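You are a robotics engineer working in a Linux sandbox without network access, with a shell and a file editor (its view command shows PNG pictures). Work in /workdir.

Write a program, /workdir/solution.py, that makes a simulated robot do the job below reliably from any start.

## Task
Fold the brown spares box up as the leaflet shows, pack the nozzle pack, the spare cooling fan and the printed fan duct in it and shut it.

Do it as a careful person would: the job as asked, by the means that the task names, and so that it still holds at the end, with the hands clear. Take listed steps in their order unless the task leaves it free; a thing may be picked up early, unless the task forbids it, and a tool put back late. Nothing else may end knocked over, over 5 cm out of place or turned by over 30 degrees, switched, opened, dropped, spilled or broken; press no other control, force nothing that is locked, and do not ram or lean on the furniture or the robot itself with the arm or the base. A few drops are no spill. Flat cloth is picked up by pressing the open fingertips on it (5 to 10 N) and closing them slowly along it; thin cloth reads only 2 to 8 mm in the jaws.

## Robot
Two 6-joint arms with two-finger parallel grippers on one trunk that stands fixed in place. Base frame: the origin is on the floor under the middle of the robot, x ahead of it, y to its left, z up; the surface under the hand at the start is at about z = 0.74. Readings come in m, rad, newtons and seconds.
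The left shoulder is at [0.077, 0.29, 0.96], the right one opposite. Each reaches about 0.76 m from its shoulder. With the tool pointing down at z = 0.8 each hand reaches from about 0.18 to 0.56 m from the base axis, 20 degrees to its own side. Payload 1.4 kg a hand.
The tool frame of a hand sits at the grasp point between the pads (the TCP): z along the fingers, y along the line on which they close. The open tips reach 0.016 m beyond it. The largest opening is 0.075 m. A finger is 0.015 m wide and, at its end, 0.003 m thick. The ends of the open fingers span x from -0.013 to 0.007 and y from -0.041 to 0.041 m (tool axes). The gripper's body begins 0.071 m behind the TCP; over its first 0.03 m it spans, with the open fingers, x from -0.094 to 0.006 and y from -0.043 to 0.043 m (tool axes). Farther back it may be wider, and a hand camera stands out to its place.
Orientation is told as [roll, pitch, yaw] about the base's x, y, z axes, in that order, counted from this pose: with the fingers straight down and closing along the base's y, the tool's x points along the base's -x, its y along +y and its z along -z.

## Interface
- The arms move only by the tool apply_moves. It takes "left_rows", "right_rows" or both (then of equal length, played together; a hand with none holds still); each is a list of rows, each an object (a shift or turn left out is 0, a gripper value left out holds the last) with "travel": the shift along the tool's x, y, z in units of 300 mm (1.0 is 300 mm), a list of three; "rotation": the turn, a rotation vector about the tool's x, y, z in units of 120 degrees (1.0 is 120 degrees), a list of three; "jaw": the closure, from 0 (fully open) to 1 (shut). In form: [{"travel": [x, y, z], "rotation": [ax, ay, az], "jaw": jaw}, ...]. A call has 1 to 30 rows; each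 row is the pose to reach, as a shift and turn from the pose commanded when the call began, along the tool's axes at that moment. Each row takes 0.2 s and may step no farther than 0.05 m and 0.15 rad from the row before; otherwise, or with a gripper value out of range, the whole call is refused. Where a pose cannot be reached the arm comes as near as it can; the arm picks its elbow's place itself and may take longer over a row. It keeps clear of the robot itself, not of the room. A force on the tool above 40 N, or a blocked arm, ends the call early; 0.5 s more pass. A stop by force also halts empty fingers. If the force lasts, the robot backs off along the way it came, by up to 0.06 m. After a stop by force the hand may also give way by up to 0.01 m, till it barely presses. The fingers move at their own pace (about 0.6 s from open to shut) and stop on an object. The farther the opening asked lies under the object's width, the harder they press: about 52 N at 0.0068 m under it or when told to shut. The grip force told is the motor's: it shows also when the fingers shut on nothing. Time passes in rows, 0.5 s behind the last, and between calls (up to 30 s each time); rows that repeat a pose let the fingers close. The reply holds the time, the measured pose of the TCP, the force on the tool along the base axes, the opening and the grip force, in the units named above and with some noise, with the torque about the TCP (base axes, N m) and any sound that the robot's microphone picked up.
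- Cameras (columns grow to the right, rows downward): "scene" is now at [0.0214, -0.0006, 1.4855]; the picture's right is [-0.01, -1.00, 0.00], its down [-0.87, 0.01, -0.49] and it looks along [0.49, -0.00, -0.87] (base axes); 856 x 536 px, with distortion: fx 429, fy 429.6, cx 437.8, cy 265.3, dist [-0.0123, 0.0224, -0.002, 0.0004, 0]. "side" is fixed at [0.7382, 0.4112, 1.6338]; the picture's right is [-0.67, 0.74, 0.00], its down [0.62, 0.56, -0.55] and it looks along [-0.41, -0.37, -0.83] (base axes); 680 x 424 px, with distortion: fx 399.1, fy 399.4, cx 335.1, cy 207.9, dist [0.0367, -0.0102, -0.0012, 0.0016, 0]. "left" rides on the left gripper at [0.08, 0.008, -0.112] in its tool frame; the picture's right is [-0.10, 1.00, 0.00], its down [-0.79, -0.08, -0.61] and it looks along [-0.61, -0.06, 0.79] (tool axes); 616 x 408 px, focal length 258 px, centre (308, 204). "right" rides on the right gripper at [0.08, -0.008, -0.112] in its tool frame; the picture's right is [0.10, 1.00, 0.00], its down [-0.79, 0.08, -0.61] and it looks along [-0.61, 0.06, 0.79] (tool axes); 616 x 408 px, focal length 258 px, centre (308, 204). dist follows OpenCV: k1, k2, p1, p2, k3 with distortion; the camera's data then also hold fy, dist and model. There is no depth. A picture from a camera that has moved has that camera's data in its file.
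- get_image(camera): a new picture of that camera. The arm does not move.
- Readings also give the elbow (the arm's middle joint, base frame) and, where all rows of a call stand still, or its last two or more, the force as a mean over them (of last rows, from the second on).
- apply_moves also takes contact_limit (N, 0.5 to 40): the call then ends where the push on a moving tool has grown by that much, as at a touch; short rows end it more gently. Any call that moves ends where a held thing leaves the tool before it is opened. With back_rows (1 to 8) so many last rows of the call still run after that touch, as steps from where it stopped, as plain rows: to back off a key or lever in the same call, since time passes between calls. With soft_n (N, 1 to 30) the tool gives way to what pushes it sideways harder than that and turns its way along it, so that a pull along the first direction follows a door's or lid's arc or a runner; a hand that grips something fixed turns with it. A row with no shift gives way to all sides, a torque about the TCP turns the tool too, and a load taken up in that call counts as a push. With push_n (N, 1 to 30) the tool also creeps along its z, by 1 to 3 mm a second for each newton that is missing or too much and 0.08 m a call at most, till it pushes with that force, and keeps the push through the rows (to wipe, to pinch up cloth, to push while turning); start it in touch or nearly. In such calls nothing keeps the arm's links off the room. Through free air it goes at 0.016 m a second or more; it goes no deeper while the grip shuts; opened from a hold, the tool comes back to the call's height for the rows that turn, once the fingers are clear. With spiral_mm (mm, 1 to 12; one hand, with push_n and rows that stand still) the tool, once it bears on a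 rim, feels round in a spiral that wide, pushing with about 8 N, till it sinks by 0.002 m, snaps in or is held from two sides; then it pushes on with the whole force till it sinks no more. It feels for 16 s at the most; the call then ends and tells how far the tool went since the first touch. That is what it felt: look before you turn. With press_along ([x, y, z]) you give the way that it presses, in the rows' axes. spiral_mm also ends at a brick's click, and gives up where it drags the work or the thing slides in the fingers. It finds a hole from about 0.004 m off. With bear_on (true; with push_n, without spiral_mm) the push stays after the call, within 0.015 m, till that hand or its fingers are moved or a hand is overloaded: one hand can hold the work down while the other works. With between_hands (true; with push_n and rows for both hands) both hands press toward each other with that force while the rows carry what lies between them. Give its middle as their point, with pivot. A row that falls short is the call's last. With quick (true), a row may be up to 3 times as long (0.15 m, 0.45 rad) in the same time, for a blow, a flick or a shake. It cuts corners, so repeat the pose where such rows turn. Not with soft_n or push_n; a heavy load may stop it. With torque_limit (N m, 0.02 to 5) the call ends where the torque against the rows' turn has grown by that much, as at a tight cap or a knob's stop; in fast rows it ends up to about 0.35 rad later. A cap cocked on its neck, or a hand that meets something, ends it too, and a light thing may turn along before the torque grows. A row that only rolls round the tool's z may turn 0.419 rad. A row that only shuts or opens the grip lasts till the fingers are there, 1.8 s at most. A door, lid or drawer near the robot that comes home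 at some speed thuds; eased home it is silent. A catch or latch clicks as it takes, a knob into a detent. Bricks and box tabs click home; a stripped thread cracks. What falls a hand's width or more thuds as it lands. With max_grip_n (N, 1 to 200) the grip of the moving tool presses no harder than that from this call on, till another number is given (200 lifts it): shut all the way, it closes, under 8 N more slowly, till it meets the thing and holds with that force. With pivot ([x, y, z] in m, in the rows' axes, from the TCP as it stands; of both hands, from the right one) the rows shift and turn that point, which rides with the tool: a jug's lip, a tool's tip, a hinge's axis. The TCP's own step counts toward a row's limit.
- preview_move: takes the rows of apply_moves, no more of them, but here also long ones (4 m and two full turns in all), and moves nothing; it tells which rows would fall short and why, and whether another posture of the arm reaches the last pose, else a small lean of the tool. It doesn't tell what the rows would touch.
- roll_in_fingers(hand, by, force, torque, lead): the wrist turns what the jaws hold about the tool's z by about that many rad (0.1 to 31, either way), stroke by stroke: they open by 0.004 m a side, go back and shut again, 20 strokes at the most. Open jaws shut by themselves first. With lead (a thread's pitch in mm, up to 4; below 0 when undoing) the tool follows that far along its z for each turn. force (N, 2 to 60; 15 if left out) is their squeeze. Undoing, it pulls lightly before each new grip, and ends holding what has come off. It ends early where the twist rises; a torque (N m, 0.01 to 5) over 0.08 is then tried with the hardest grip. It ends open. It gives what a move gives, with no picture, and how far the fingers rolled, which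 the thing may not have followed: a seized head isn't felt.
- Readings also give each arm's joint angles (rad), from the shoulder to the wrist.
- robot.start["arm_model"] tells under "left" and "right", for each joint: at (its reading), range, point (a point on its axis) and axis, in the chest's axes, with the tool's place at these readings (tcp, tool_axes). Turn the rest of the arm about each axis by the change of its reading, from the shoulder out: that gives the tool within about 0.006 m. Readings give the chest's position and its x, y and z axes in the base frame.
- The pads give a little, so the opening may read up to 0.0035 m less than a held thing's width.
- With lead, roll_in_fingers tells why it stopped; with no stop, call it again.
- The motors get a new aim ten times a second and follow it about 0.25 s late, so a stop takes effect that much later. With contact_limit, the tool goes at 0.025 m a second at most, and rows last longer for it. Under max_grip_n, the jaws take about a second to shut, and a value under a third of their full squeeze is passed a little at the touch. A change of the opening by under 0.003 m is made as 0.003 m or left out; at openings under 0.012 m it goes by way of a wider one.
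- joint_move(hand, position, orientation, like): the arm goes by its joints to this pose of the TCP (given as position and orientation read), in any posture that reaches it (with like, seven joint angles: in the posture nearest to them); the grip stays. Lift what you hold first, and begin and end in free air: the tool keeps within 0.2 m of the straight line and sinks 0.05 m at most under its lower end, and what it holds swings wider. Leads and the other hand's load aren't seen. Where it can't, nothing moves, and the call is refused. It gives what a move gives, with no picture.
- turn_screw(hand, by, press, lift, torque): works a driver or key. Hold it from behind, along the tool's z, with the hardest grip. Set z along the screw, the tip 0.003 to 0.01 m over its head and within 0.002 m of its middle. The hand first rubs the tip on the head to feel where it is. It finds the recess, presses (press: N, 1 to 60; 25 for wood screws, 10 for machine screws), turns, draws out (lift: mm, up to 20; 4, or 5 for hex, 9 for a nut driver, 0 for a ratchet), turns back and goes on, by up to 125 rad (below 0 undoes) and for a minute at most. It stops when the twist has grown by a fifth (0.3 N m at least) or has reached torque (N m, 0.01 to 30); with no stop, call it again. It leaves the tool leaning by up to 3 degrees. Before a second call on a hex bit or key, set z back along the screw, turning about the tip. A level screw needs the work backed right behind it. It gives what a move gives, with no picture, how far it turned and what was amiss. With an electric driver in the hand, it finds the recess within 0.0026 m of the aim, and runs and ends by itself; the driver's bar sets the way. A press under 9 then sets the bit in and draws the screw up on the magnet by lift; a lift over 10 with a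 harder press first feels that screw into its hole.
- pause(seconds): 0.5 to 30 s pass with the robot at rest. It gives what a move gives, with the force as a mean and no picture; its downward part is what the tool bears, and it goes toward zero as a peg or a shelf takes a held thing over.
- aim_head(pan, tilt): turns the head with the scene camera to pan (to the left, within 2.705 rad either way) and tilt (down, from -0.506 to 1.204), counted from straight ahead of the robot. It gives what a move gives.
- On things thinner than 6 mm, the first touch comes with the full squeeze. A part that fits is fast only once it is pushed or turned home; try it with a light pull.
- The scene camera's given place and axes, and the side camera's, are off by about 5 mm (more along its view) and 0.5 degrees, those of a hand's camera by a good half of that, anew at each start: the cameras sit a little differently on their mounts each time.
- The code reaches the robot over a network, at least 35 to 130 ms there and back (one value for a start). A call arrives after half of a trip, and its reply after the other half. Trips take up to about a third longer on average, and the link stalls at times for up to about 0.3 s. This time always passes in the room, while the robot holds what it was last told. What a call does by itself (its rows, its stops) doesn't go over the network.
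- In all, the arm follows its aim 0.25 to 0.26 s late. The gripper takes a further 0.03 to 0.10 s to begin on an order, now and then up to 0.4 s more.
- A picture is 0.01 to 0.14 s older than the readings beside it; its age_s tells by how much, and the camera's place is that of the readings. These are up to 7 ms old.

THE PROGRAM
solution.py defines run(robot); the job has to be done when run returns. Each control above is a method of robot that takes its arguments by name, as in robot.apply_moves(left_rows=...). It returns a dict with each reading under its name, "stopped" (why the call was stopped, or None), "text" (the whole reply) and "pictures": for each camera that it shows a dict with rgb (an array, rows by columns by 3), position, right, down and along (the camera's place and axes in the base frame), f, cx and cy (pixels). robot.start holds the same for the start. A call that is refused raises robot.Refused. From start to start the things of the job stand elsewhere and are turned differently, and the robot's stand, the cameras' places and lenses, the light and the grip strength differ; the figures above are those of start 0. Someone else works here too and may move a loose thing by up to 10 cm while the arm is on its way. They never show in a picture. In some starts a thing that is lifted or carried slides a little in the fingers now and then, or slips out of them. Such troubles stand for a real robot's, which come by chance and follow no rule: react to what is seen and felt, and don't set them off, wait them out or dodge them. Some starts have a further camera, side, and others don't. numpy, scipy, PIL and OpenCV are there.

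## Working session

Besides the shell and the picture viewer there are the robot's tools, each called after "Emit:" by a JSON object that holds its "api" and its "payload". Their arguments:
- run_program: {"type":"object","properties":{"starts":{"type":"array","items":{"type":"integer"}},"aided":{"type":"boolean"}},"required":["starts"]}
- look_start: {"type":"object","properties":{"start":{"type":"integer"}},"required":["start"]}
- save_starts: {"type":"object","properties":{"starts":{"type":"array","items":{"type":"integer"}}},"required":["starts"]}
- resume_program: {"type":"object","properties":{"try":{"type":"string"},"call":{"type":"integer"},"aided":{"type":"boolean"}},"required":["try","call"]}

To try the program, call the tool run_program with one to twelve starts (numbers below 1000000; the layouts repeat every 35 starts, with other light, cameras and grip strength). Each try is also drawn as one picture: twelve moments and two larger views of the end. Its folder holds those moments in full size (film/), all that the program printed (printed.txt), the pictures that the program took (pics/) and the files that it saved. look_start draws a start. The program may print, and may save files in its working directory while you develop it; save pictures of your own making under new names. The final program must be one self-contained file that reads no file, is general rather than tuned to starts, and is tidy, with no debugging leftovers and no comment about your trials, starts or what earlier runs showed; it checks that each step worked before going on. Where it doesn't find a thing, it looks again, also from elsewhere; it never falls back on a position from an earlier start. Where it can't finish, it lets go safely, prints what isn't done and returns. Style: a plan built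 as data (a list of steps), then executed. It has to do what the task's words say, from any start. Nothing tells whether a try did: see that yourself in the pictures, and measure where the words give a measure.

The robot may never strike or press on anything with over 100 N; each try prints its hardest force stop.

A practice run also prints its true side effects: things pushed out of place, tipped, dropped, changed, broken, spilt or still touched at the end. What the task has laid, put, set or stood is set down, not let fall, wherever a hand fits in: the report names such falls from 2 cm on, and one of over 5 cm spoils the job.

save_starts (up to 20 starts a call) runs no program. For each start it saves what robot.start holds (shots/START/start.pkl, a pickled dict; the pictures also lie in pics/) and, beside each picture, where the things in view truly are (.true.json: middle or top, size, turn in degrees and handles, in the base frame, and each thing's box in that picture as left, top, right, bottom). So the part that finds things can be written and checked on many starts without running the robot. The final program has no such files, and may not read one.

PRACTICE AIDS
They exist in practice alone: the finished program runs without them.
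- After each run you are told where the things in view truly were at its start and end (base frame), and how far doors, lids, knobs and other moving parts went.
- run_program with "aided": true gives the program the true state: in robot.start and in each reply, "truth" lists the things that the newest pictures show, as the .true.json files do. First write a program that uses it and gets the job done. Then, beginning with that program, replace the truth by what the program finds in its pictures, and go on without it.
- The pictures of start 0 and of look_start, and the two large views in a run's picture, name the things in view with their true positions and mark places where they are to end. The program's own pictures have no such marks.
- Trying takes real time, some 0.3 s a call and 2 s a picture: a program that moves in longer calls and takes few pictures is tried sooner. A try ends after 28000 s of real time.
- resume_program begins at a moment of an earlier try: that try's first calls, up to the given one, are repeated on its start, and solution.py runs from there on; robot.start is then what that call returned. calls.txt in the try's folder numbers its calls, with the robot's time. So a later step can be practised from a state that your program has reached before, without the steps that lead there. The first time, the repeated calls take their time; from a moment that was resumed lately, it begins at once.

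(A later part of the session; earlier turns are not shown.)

View /workdir/tmp/ends.png

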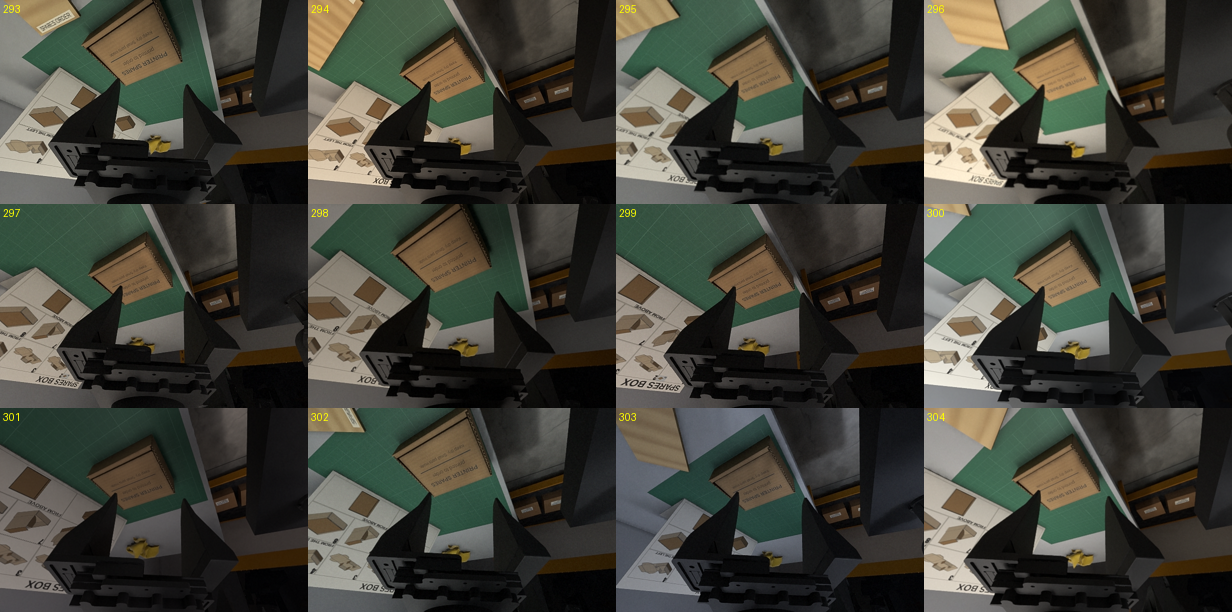

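```bash
cd /workdir && ls -la src && cat final.py
```

```text
total 152
drwxr-xr-x  2 agent agent  4096 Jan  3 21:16 .
drwxr-xr-x 28 agent agent  4096 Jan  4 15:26 ..
-rw-r--r--  1 agent agent  2053 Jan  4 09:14 00_head.py
-rw-r--r--  1 agent agent  7117 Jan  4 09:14 10_box.py
-rw-r--r--  1 agent agent  7549 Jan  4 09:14 20_arm.py
-rw-r--r--  1 agent agent  8164 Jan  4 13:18 30_vision.py
-rw-r--r--  1 agent agent 11802 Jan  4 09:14 40_belief.py
-rw-r--r--  1 agent agent  5924 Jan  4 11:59 45_room.py
-rw-r--r--  1 agent agent  6785 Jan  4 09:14 47_find.py
-rw-r--r--  1 agent agent 13241 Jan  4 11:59 50_rig.py
-rw-r--r--  1 agent agent  9238 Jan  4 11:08 55_survey.py
-rw-r--r--  1 agent agent 34447 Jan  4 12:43 60_fold.py
-rw-r--r--  1 agent agent 11029 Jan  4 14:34 70_pack.py
-rw-r--r--  1 agent agent  7639 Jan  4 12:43 90_plan.py
-rw-r--r--  1 agent agent   288 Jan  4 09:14 99_run.py
#!/usr/bin/env python3
"""final.py [out]: src/* without the dev calls -> solution.py"""
import glob,re,sys,ast
text=''.join(open(f).read() for f in sorted(glob.glob('/workdir/src/*.py')))
lines=[l for l in text.split('\n') if not re.match(r'\s*(log|trace|seen_log|setback_log)\(',l)]
text=re.sub(r'\n{4,}','\n\n\n','\n'.join(lines)).rstrip()+'\n'
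ast.parse(text); open(sys.argv[1] if len(sys.argv)>1 else '/workdir/solution.py','w').write(text)
print(len(text.split('\n')),'lines; longest',max(map(len,text.split('\n'))),'; over 120:',sum(len(l)>120 for l in text.split('\n')))
```

```bash
cd /workdir && sed -n 1,560p solution.py
```

```text
"""Fold the spares box as its leaflet shows, pack the three spares in it and shut it."""
import re
from contextlib import suppress
from functools import partial
from itertools import product
from operator import itemgetter

import cv2
import numpy as np
from scipy.spatial.transform import Rotation

HANDS = ("left", "right")
OTHER = {"left": "right", "right": "left"}
TABLE = 0.74
X, Y, Z = np.eye(3)


class Setback(Exception):
    """A step did not work out; the message says what is amiss."""


class OutOfReach(Setback):
    """An arm cannot get at the box where it lies."""


class Slipped(Setback):
    """What the fingers held has left them."""


# ---------------------------------------------------------------- geometry

def sin(degrees):
    return np.sin(np.radians(degrees))


def cos(degrees):
    return np.cos(np.radians(degrees))


def norm(v):
    return np.linalg.norm(v, axis=-1)


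def unit(v):
    v = np.asarray(v, float)
    return v / np.maximum(norm(v), 1e-12)[..., None]


def skew(a):
    return np.array([[0, -a[2], a[1]], [a[2], 0, -a[0]], [-a[1], a[0], 0.0]])


def turn(vector):
    """Rotation matrix of a rotation vector (rad)."""
    angle = np.sqrt(np.dot(vector, vector))
    if angle < 1e-9:
        return np.eye(3)
    k = skew(np.asarray(vector) / angle)
    return np.eye(3) + np.sin(angle) * k + (1 - np.cos(angle)) * k @ k


def about(axis, degrees):
    return turn(np.asarray(axis, float) * np.radians(degrees))


def rotvec(R):
    v = np.array([R[2, 1] - R[1, 2], R[0, 2] - R[2, 0], R[1, 0] - R[0, 1]]) / 2
    s, c = np.sqrt(v @ v), (R[0, 0] + R[1, 1] + R[2, 2] - 1) / 2
    if c < -0.99:
        return Rotation.from_matrix(R).as_rotvec()
    return v * (np.arctan2(s, c) / s if s > 1e-9 else 1.0)


def squared_up(columns):
    u, _, v = np.linalg.svd(np.array(columns, float).T)
    return u @ v


def read_pose(reply, hand):
    turned = Rotation.from_euler("xyz", reply[hand + "_orientation"]).as_matrix()
    return np.array(reply[hand + "_position"], float), turned @ np.diag([-1.0, 1.0, -1.0])


# ---------------------------------------------------------------- the box's cutting pattern
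# Box frame: origin in the middle of the bottom, x along its length, y toward the lid, z up.

CARD = 0.0028


def mirrored(points):
    return [(-x, y) for x, y in reversed(points)]


def whole(half):
    return half + mirrored(half)


SIDE = [(86.5, -65.7), (135.7, -65.7), (135.7, 65.7), (86.5, 65.7)]
FRONT_EAR = [(90, -125), (124.2, -125), (134, -105.7), (134, -65.7), (90, -65.7)]
BACK_EAR = [(90, 65.7), (134, 65.7), (134, 103.3), (123.7, 122), (90, 122)]
WING = [(82, 124.5), (91, 127), (100.4, 134.6), (110.8, 147.6), (122.5, 168), (122.5, 224), (82, 239)]

# name: panel it hangs on, middle of its crease, direction away from the crease, outline (mm, lying flat)
PANELS = {
    "base": (None, (0, 0), (0, 0), whole([(86.5, -69.1), (86.5, 69.2)])),
    "sideL": ("base", (-86.5, 0), (-1, 0), mirrored(SIDE)),
    "sideR": ("base", (86.5, 0), (1, 0), SIDE),
    "fearL": ("sideL", (-112, -65.7), (0, -1), mirrored(FRONT_EAR)),
    "fearR": ("sideR", (112, -65.7), (0, -1), FRONT_EAR),
    "bearL": ("sideL", (-112, 65.7), (0, 1), mirrored(BACK_EAR)),
    "bearR": ("sideR", (112, 65.7), (0, 1), BACK_EAR),
    "front": ("base", (0, -69.1), (0, -1), whole([(86.5, -118), (86.5, -69.1)])),
    "top": ("front", (0, -118), (0, -1), whole([(84, -124.7), (84, -118)])),
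    "inner": ("top", (0, -124.7), (0, -1), whole([(81, -171.5), (84, -124.7)])),
    "back": ("base", (0, 69.2), (0, 1), whole([(86.5, 69.2), (86.5, 118.1)])),
    "lid": ("back", (0, 118.1), (0, 1), whole([(82.4, 118.1), (82.4, 246.2)])),
    "wingL": ("lid", (-82, 182), (-1, 0), mirrored(WING)),
    "wingR": ("lid", (82, 182), (1, 0), WING),
    "flap": ("lid", (0, 246.2), (0, 1), whole([(77, 246.2), (65.5, 286)])),
}
NAMES = list(PANELS)
INDEX = {name: i for i, name in enumerate(NAMES)}
PARENT = [INDEX.get(p[0], -1) for p in PANELS.values()]
PIVOT = np.array([(*p[1], 0) for p in PANELS.values()]) / 1000
AWAY = np.array([(*p[2], 0) for p in PANELS.values()], float)
AXIS = np.cross(AWAY, Z)
OUTLINE = [np.array(p[3]) / 1000 for p in PANELS.values()]


def carried():
    """carried()[i, j]: folding crease i moves panel j."""
    table = np.eye(len(NAMES), dtype=bool)
    for j in range(1, len(NAMES)):
        table[:, j] |= table[:, PARENT[j]]
    return table


def moved_by(name):
    return [other for other, moved in zip(NAMES, CARRIES[INDEX[name]]) if moved]


def half_planes(outline):
    along = np.roll(outline, -1, 0) - outline
    normals = unit(np.stack([along[:, 1], -along[:, 0]], 1))
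    return normals, (normals * outline).sum(1)


CARRIES = carried()
BOUNDS = [half_planes(o) for o in OUTLINE]


def edge_samples(step=0.004):
    """Points along all panel edges: panel number, place, outward normal."""
    rows = []
    for i, outline in enumerate(OUTLINE):
        for a, b, normal in zip(outline, np.roll(outline, -1, 0), BOUNDS[i][0]):
            count = max(1, int(norm(b - a) / step))
            for share in (np.arange(count) + 0.5) / count:
                p = a + (b - a) * share
                on_tab = NAMES[i] == "inner" and p[1] < -0.171 and 0.032 < abs(p[0]) < 0.065
                rows.append((i, *(p + normal * 0.0025 * on_tab), 0, *normal, 0))
    rows = np.array(rows)
    return rows[:, 0].astype(int), rows[:, 1:4], rows[:, 4:7]


EDGE_PANEL, EDGE_POINT, EDGE_NORMAL = edge_samples()


class Box:
    """The box at one pose with one set of crease angles (rad)."""

    def __init__(self, p, R, angles):
        self.p, self.R, self.angles = np.array(p, float), R, np.array(angles, float)
        turns, shifts = [R], [self.p]
        for i in range(1, len(NAMES)):
            fold = turn(AXIS[i] * angles[i])
            turns.append(turns[PARENT[i]] @ fold)
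            shifts.append(turns[PARENT[i]] @ (PIVOT[i] - fold @ PIVOT[i]) + shifts[PARENT[i]])
        self.turns, self.shifts = np.array(turns), np.array(shifts)

    def __getitem__(self, name):
        return np.degrees(self.angles[INDEX[name]])

    @property
    def yaw(self):
        return np.degrees(np.arctan2(self.R[1, 0], self.R[0, 0]))

    def folded(self, **degrees):
        angles = self.angles.copy()
        for name, angle in degrees.items():
            angles[INDEX[name]] = np.radians(angle)
        return Box(self.p, self.R, angles)

    def at(self, *mm, on="base"):
        """Where a point of the flat pattern (mm) now is."""
        return self.turns[INDEX[on]] @ np.array(mm) / 1000 + self.shifts[INDEX[on]]

    def corners(self, name):
        return OUTLINE[INDEX[name]] @ self.turns[INDEX[name], :, :2].T + self.shifts[INDEX[name]]

    def flat(self):
        """Names of the panels that lie on the table."""
        return [name for i, name in enumerate(NAMES) if (abs(self.angles[CARRIES[:, i]]) < 0.1).all()]

    def cast(self, eye, points, skip=None):
        """First panel on the rays from eye through points, and how far along (1 is at the point)."""
        nearest, panel = np.full(len(points), np.inf), np.full(len(points), -1)
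        for i, (normals, limits) in enumerate(BOUNDS):
            origin, rays = (eye - self.shifts[i]) @ self.turns[i], (points - eye) @ self.turns[i]
            share = (np.sign(origin[2]) * CARD / 2 - origin[2]) / np.where(abs(rays[:, 2]) < 1e-9, 1e-9, rays[:, 2])
            hit = (share > 0) & (share < nearest)
            hit &= ((origin[:2] + share[:, None] * rays[:, :2]) @ normals.T < limits).all(1)
            if skip is not None:
                hit &= skip != i
            nearest[hit], panel[hit] = share[hit], i
        return panel, nearest

    def distance(self, points, skip=()):
        """Distance of each point from the card."""
        least = np.full(points.shape[:-1], np.inf)
        for i, (normals, limits) in enumerate(BOUNDS):
            if NAMES[i] not in skip:
                local = (points - self.shifts[i]) @ self.turns[i]
                beside = norm(np.maximum(local[..., :2] @ normals.T - limits, 0))
                least = np.minimum(least, np.hypot(beside, np.maximum(abs(local[..., 2]) - CARD / 2, 0)))
        return least


class Crease:
    """A place on a crease, with angles counted from the plane of the panel that it hangs on."""

    def __init__(self, box, name, along=0.0):
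        i = INDEX[name]
        parent = box.turns[PARENT[i]]
        self.axis, self.out, self.up = parent @ AXIS[i], parent @ AWAY[i], parent[:, 2]
        self.origin = box.turns[i] @ (PIVOT[i] + abs(AXIS[i]) * along / 1000) + box.shifts[i]

    def way(self, angle):
        return self.out * cos(angle) + self.up * sin(angle)

    def at(self, radius, angle=0.0, above=0.0):
        """A point (mm) of the panel when it stands at this angle."""
        return self.origin + (self.way(angle) * radius + self.way(angle + 90) * above) / 1000

    def astride(self, angle, inner, pitch=0.0):
        """Tool axes with the hand out along the panel and the finger `inner` on its inner face."""
        z, y = -self.way(angle), inner * self.way(angle + 90)
        return np.column_stack([np.cross(y, z), y, z]) @ about(Y, pitch)


# ---------------------------------------------------------------- arms

JOINTS = [0, 1, 3, 4, 5, 6]                       # of the seven told, the third is fixed
SERVO = np.array([80, 80, 80, 10, 10, 10.0])      # N m per rad
REACH = 0.016                                     # fingertips beyond the TCP
OPEN = 0.075

# What is estimated of an arm, with its spread at the outset.
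ERRORS = {
    "zero": np.radians([1.5, 1.5, 1.5, 2, 2, 2]),                 # joint zeros
    "foot": np.array([0.007, 0.007, 0.005, 0.01, 0.01, 0.01]),    # place of the arm's foot
    "mount": np.array([0.003, 0.003, 0.003, 0.006, 0.006, 0.006]),  # hand camera
    "flex": np.array([1e-6, 0.0007, 0.0015, 0.004, 0.006, 1e-6]),   # rad per N m between motor and link
    "play": np.array([0.002, 0.0015, 0.0015, 0.003, 0.004, 0.004]),  # the rest, valid near one posture
}
USUAL_FLEX = np.array([0.001, 0.001, 0.0012, 0.012, 0.012, 0.012])
FRICTION = np.array([0.0032, 0.0062, 0.0055, 0.004, 0.0038, 0.0038])    # rad by which a joint trails
BACKLASH = np.array([0.003, 0, 0, 0, 0.001, 0.0005])


def damped(J, error):
    """A bounded least-squares step of the joints."""
    step = np.linalg.solve(J.T @ J + 5e-5 * np.eye(6), J.T @ error)
    return step * 0.4 / max(0.4, abs(step).max())


class Arm:
    """Kinematics of one arm, as read and as it truly is."""

    def __init__(self, hand, start):
        model, chest = start["arm_model"][hand], np.array(start["chest position"], float)
        self.hand = hand
        self.rest = np.array(model["at"])[JOINTS]
        self.limits = np.array(model["range"])[JOINTS].T
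        self.points = np.array(model["point"])[JOINTS] + chest
        self.axes = unit(np.array(model["axis"])[JOINTS])
        self.tcp, self.tool = np.array(model["tcp"]) + chest, squared_up(model["tool_axes"])
        self.skews = np.array([skew(a) for a in self.axes])
        self.errors = {name: np.zeros(6) for name in ERRORS}
        p, R = read_pose(start, hand)
        camera = Camera(start["pictures"][hand])
        self.eye, self.eye_axes = R.T @ (camera.p - p), R.T @ camera.R
        self.read(start)
        self.aim_at(self.q, self.told)
        self.adrift = False          # a stop leaves the commanded pose known only roughly

    def read(self, reply):
        self.q = np.array(reply[self.hand + "_joint angles"])[JOINTS]
        self.told = read_pose(reply, self.hand)
        self.gap = reply[self.hand + "_finger_gap"]
        self.grip = reply[self.hand + "_grip_force"]
        self.force = np.array(reply[self.hand + "_contact_force"])

    def aim_at(self, q, told):
        self.wanted, self.aim, self.aim_pose, self.lead = q, q, told, np.zeros(6)

    def rows(self, path):
        """Rows that take the joints along the path, each aimed ahead by what its friction holds back."""
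        (origin, axes), rows, self.aims = self.aim_pose, [], []
        for q, gap in path:
            self.lead = np.clip(self.lead + 2.5 * (q - self.wanted), -FRICTION, FRICTION)
            self.wanted, self.aim = q, np.clip(q + self.lead, self.limits[0] + 0.005, self.limits[1] - 0.005)
            p, R = self.aim_pose = self.chain(self.aim)[:2]
            self.aims.append((self.wanted, self.aim, self.aim_pose))
            rows.append({"travel": (axes.T @ (p - origin) / 0.3).tolist(),
                         "rotation": (rotvec(axes.T @ R) / np.radians(120)).tolist(),
                         "jaw": float(np.clip(1 - gap / OPEN, 0, 1))})
        return rows

    def facing(self, bearing):
        """An easy posture with the arm turned this way (rad)."""
        here = np.arctan2(*np.cross(self.axes[1], Z)[1::-1])
        first = self.rest[0] + (bearing - here) * np.sign(self.axes[0, 2])
        return np.array([first, 0.4, 1.4, 1.3, 1.57, 0.0])

    def chain(self, q):
        """TCP, tool axes, joint points and joint axes by the model alone."""
        d = (q - self.rest)[:, None, None]
        steps = np.eye(3) + np.sin(d) * self.skews + (1 - np.cos(d)) * self.skews @ self.skews
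        R, t, points, axes = np.eye(3), np.zeros(3), np.empty((6, 3)), np.empty((6, 3))
        for i in range(6):
            points[i], axes[i] = R @ self.points[i] + t, R @ self.axes[i]
            R = R @ steps[i]
            t = points[i] - R @ self.points[i]
        return R @ self.tcp + t, R @ self.tool, points, axes

    @staticmethod
    def jacobian(point, points, axes):
        r = point - points
        sweep = axes[:, [1, 2, 0]] * r[:, [2, 0, 1]] - axes[:, [2, 0, 1]] * r[:, [1, 2, 0]]
        return np.vstack([sweep.T, axes.T])

    def weight(self, q):
        """Torque of the arm's own weight on each joint."""
        _, R, at, axes = self.chain(q)
        places = np.array([at[0], (at[1] + at[2]) / 2, (at[2] + at[3]) / 2, (at[3] + at[4]) / 2, at[5],
                           at[5] + 0.04 * R[:, 2]])
        weights = 9.81 * np.array([0, 1.47, 0.98, 0.47, 0.4, 0.6])
        borne = np.cumsum(weights[::-1])[::-1, None]
        lever = np.cumsum((places * weights[:, None])[::-1], 0)[::-1] - borne * at
        return axes[:, 1] * lever[:, 0] - axes[:, 0] * lever[:, 1]

    def load(self, q, aim):
        return self.weight(q) - SERVO * (aim - q)

    def slip(self, q, aim):
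        """How far the links stand from their motors."""
        e = self.errors
        slack = BACKLASH * np.tanh((aim - q) / 0.002)
        return e["zero"] + e["play"] + (USUAL_FLEX + e["flex"]) * self.load(q, aim) - slack

    def true_chain(self, q, aim=None):
        p, R, points, axes = self.chain(q + self.slip(q, q if aim is None else aim))
        foot, tilt = self.points[0], turn(self.errors["foot"][3:])
        shift = foot + self.errors["foot"][:3]
        return tilt @ (p - foot) + shift, tilt @ R, (points - foot) @ tilt.T + shift, axes @ tilt.T

    def pose(self):
        return self.true_chain(self.q, self.aim)[:2]

    def solve(self, p, R, q, margin=0.03):
        """Readings at which the tool truly has this pose, and what is left to go (m)."""
        foot, tilt = self.points[0], turn(self.errors["foot"][3:])
        p, R = tilt.T @ (p - foot - self.errors["foot"][:3]) + foot, tilt.T @ R
        low, high = self.limits[0] + margin, self.limits[1] - margin
        for _ in range(2):
            slip, last = self.slip(q, q), np.inf
            for _ in range(30):
                here, axes_here, points, axes = self.chain(q + slip)
                error = np.r_[p - here, 0.2 * rotvec(R @ axes_here.T)]
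                left = norm(error)
                if left < 5e-5 or abs(last - left) < 1e-5:
                    break
                J = self.jacobian(here, points, axes) * np.array([1, 1, 1, 0.2, 0.2, 0.2])[:, None]
                step = damped(J, error)
                stuck = (q <= low) & (step < 0) | (q >= high) & (step > 0)
                if stuck.any():
                    step = damped(J * ~stuck, error)
                q, last = np.clip(q + step, low, high), left
            if left > 0.01:
                break
        return q, left

    def straining(self, q, point, force, torque):
        """How far beyond q to aim so that the tool exerts this force at point, and this torque."""
        _, _, points, axes = self.true_chain(q)
        return self.jacobian(point, points, axes).T @ np.r_[force, torque] * (1 / SERVO + USUAL_FLEX)

    def stiffness(self, point):
        """Force per shift at a point of the tool."""
        J = self.jacobian(point, *self.true_chain(self.q)[2:])[:3]
        return np.linalg.inv(J * (1 / SERVO + USUAL_FLEX) @ J.T)


# ---------------------------------------------------------------- pictures

CELL = 8              # pixels to a cell of the grid that tells where the robot shows


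def warmth(rgb):
    """About 0.22 on card, 0 on grey things and below that on the mat, in light and shade alike."""
    return (2 * rgb[..., 0] - rgb[..., 1] - rgb[..., 2]) / (rgb.sum(-1) + 20)


def white_balance(picture):
    """Gains that take a camera's colour cast off the grey things, the coolest of those that are not green."""
    rgb = Camera(picture).image
    plain = rgb[(abs(warmth(np.roll(rgb, -1, -1))) < 0.07) & (rgb.sum(-1) > 200)]
    if len(plain) < 2000:
        return 1.0
    grey = plain[abs(warmth(plain) - np.percentile(warmth(plain), 20)) < 0.11]
    return 1 / np.median(grey / grey.mean(1, keepdims=True), 0)


class Camera:
    def __init__(self, picture, gains=1.0):
        self.p = np.array(picture["position"], float)
        self.R = squared_up([picture["right"], picture["down"], picture["along"]])
        self.told = self.p, self.R
        self.f = np.array([picture["f"], picture.get("fy", picture["f"])])
        self.centre = np.array([picture["cx"], picture["cy"]]) - 0.5
        self.dist = np.array(picture.get("dist", np.zeros(5)), float)
        self.image = cv2.GaussianBlur(np.float32(picture["rgb"] * np.ones(3) * gains), (0, 0), 0.6)
        self.size = np.array(self.image.shape[1::-1])
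        self.robot = np.zeros(self.size[::-1] // CELL + 1, np.uint8)

    def project(self, points):
        local = (points - self.p) @ self.R
        depth = np.maximum(local[..., 2], 1e-3)
        x, y = local[..., 0] / depth, local[..., 1] / depth
        k1, k2, p1, p2, k3 = self.dist
        r2 = np.minimum(x * x + y * y, 3)
        swell = 1 + k1 * r2 + k2 * r2 ** 2 + k3 * r2 ** 3
        return np.stack([x * swell + 2 * p1 * x * y + p2 * (r2 + 2 * x * x),
                         y * swell + p1 * (r2 + 2 * y * y) + 2 * p2 * x * y], -1) * self.f + self.centre

    def sees(self, points, border=4):
        uv = self.project(points)
        ahead = (points - self.p) @ self.R[:, 2] > np.maximum(0.03, 0.45 * norm(points - self.p))
        return ahead & (uv > border).all(-1) & (uv < self.size - 1 - border).all(-1)

    def rays(self, uv):
        matrix = np.array([[self.f[0], 0, self.centre[0]], [0, self.f[1], self.centre[1]], [0, 0, 1]])
        flat = cv2.undistortPoints(np.array(uv, float).reshape(-1, 1, 2), matrix, self.dist).reshape(-1, 2)
        return np.c_[flat, np.ones(len(flat))] @ self.R.T

    def mark_robot(self, hidden):
        cells = np.moveaxis(np.indices(self.robot.shape)[::-1], 0, -1)
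        covered = hidden(self.p, self.p + self.rays((cells + 0.5) * CELL)).reshape(self.robot.shape)
        self.robot = cv2.dilate(covered.astype(np.uint8), np.ones((5, 5), np.uint8))

    def shows_robot(self, uv):
        cells = np.clip(uv, 0, self.size - 1).astype(int) // CELL
        return self.robot[cells[..., 1], cells[..., 0]] > 0

    def colours(self, uv):
        uv = uv.astype(np.float32)
        return cv2.remap(self.image, uv[..., 0], uv[..., 1], cv2.INTER_LINEAR, borderMode=cv2.BORDER_REPLICATE)

    def across(self, points, along, out):
        """For edge points: pixel, outward normal in the picture, and pixels outward per metre moved."""
        uv = self.project(points)
        tangent = self.project(points + along * 0.001) - uv
        normal = unit(np.stack([tangent[:, 1], -tangent[:, 0]], 1))
        scale = ((self.project(points + out * 0.001) - uv) * normal).sum(1)[:, None] * 1000
        return uv, normal * np.sign(scale), out * abs(scale)

    def profiles(self, uv, normal, reach):
        steps = np.arange(-reach, reach + 1.0)
        return steps, self.colours(uv[:, None] + normal[:, None] * steps[:, None])


def best_peaks(steps, slope, score, radius, least):
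    """Offset of the best peak of slope in each profile; nan where there is none."""
    peak = np.pad((slope[:, 1:-1] >= slope[:, :-2]) & (slope[:, 1:-1] > slope[:, 2:]), ((0, 0), (1, 1)))
    score = score * peak * (abs(steps) <= radius[:, None])
    k = (score * np.exp(-0.5 * (steps / radius[:, None]) ** 2)).argmax(1).clip(1, len(steps) - 2)
    i = np.arange(len(k))
    before, top, after = slope[i, k - 1], slope[i, k], slope[i, k + 1]
    fine = np.clip(0.5 * (before - after) / np.minimum(before - 2 * top + after, -1e-6), -1, 1)
    return np.where(score[i, k] > least, steps[k] + fine, np.nan)


class Edges:
    """The box's edges that a camera should see."""

    def __init__(self, camera, box, hidden=None):
        turns, shifts = box.turns[EDGE_PANEL], box.shifts[EDGE_PANEL]
        eye = np.einsum("nij,ni->nj", turns, camera.p - shifts)
        face = np.sign(eye[:, 2]) * np.where(((eye - EDGE_POINT) * EDGE_NORMAL).sum(1) > 0, -1, 1)
        points = np.einsum("nij,nj->ni", turns, EDGE_POINT + face[:, None] * Z * CARD / 2) + shifts
        normals = np.einsum("nij,nj->ni", turns, EDGE_NORMAL)
        along = np.cross(turns[:, :, 2], normals)
        out = np.cross(unit(points - camera.p), along)
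        k = np.flatnonzero(camera.sees(points) & (norm(out) > 0.3))
        if hidden is not None:
            k = k[~hidden(camera.p, points[k])]
        points, along, out, distance = points[k], along[k], unit(out[k]), norm(points[k] - camera.p)
        outward = 0.004 * normals[k] + face[k, None] * turns[k, :, 2] * CARD / 2
        out *= np.sign((outward * out).sum(1))[:, None]
        pixel = out * (distance / camera.f[0])[:, None]
        _, near = box.cast(camera.p, points - 1.5 * pixel, EDGE_PANEL[k])
        behind, beyond = box.cast(camera.p, points + 3 * pixel)
        level = abs((box.turns[behind, :, 2] * turns[k, :, 2]).sum(1)) > 0.9
        keep = (np.minimum(near, beyond) > 1 - 0.003 / distance) & ~(level & (abs(beyond - 1) * distance < 0.012))
        self.camera, self.panel, self.on_card = camera, EDGE_PANEL[k[keep]], behind[keep] >= 0
        self.points = points[keep]
        self.uv, self.normal, self.pull = camera.across(points[keep], along[keep], out[keep])

    def strengths(self, reach):
        steps, rgb = self.camera.profiles(self.uv, self.normal, reach + 4)
        light, warm = rgb.sum(-1), warmth(rgb)
        inside, outside = (warm[:, :-6] + warm[:, 1:-5]) / 2, (warm[:, 6:] + warm[:, 5:-1]) / 2
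        tint = 2 * rgb[..., 0] - rgb[..., 1] - rgb[..., 2]
        fade, shade = tint[:, 2:-4] - tint[:, 4:-2], abs(light[:, 2:-4] - light[:, 4:-2])
        finger = (light[:, 6:] < 0.45 * light[:, :-6]) & (outside > -0.05)
        finger &= self.camera.shows_robot(self.uv[:, None] + self.normal[:, None] * steps[6:, None])
        card = (inside > 0.13) & (inside < 0.42)
        against_room = np.where(card & (outside < 0.09) & ~finger, fade / (light[:, :-6] + 60), 0)
        against_card = np.where(card & (outside > 0.13), shade / (light[:, :-6] + light[:, 6:] + 60), 0)
        on_card = self.on_card[:, None]
        return steps[3:-3], np.where(on_card, shade, fade), np.where(on_card, against_card, against_room)

    def offsets(self, radius):
        """How many pixels farther out each edge is found; nan where it is not."""
        return best_peaks(*self.strengths(int(radius.max())), radius, 0.025)

    def fits(self, within=1.5):
        """Which edge points are found within so many pixels of their place."""
        if len(self.uv) == 0:
            return np.zeros(0, bool)
        return abs(self.offsets(np.full(len(self.uv), int(within + 1.5)))) < within


def merit(fits):
    return fits.sum() - 0.5 * (~fits).sum()


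FINGER_LINE = np.array([(7, 6.6, -8), (7, 2.7, 15), (6.6, 0, 15.7), (-5, 0, 16), (-14, 0, 6)]) / 1000


def finger_edges(gap):
    """Points and directions along the outline of both fingertips, in the tool frame."""
    points, along = [], []
    for side in (-1, 1):
        line = (FINGER_LINE + Y * gap / 2) * [1, side, 1]
        for j, (a, b) in enumerate(zip(line, line[1:])):
            for share in [0.5] * 4 if j == 1 else np.linspace(0.2, 0.85, 5):
                points.append(a + (b - a) * share)
                along.append(unit(b - a) * side)
```

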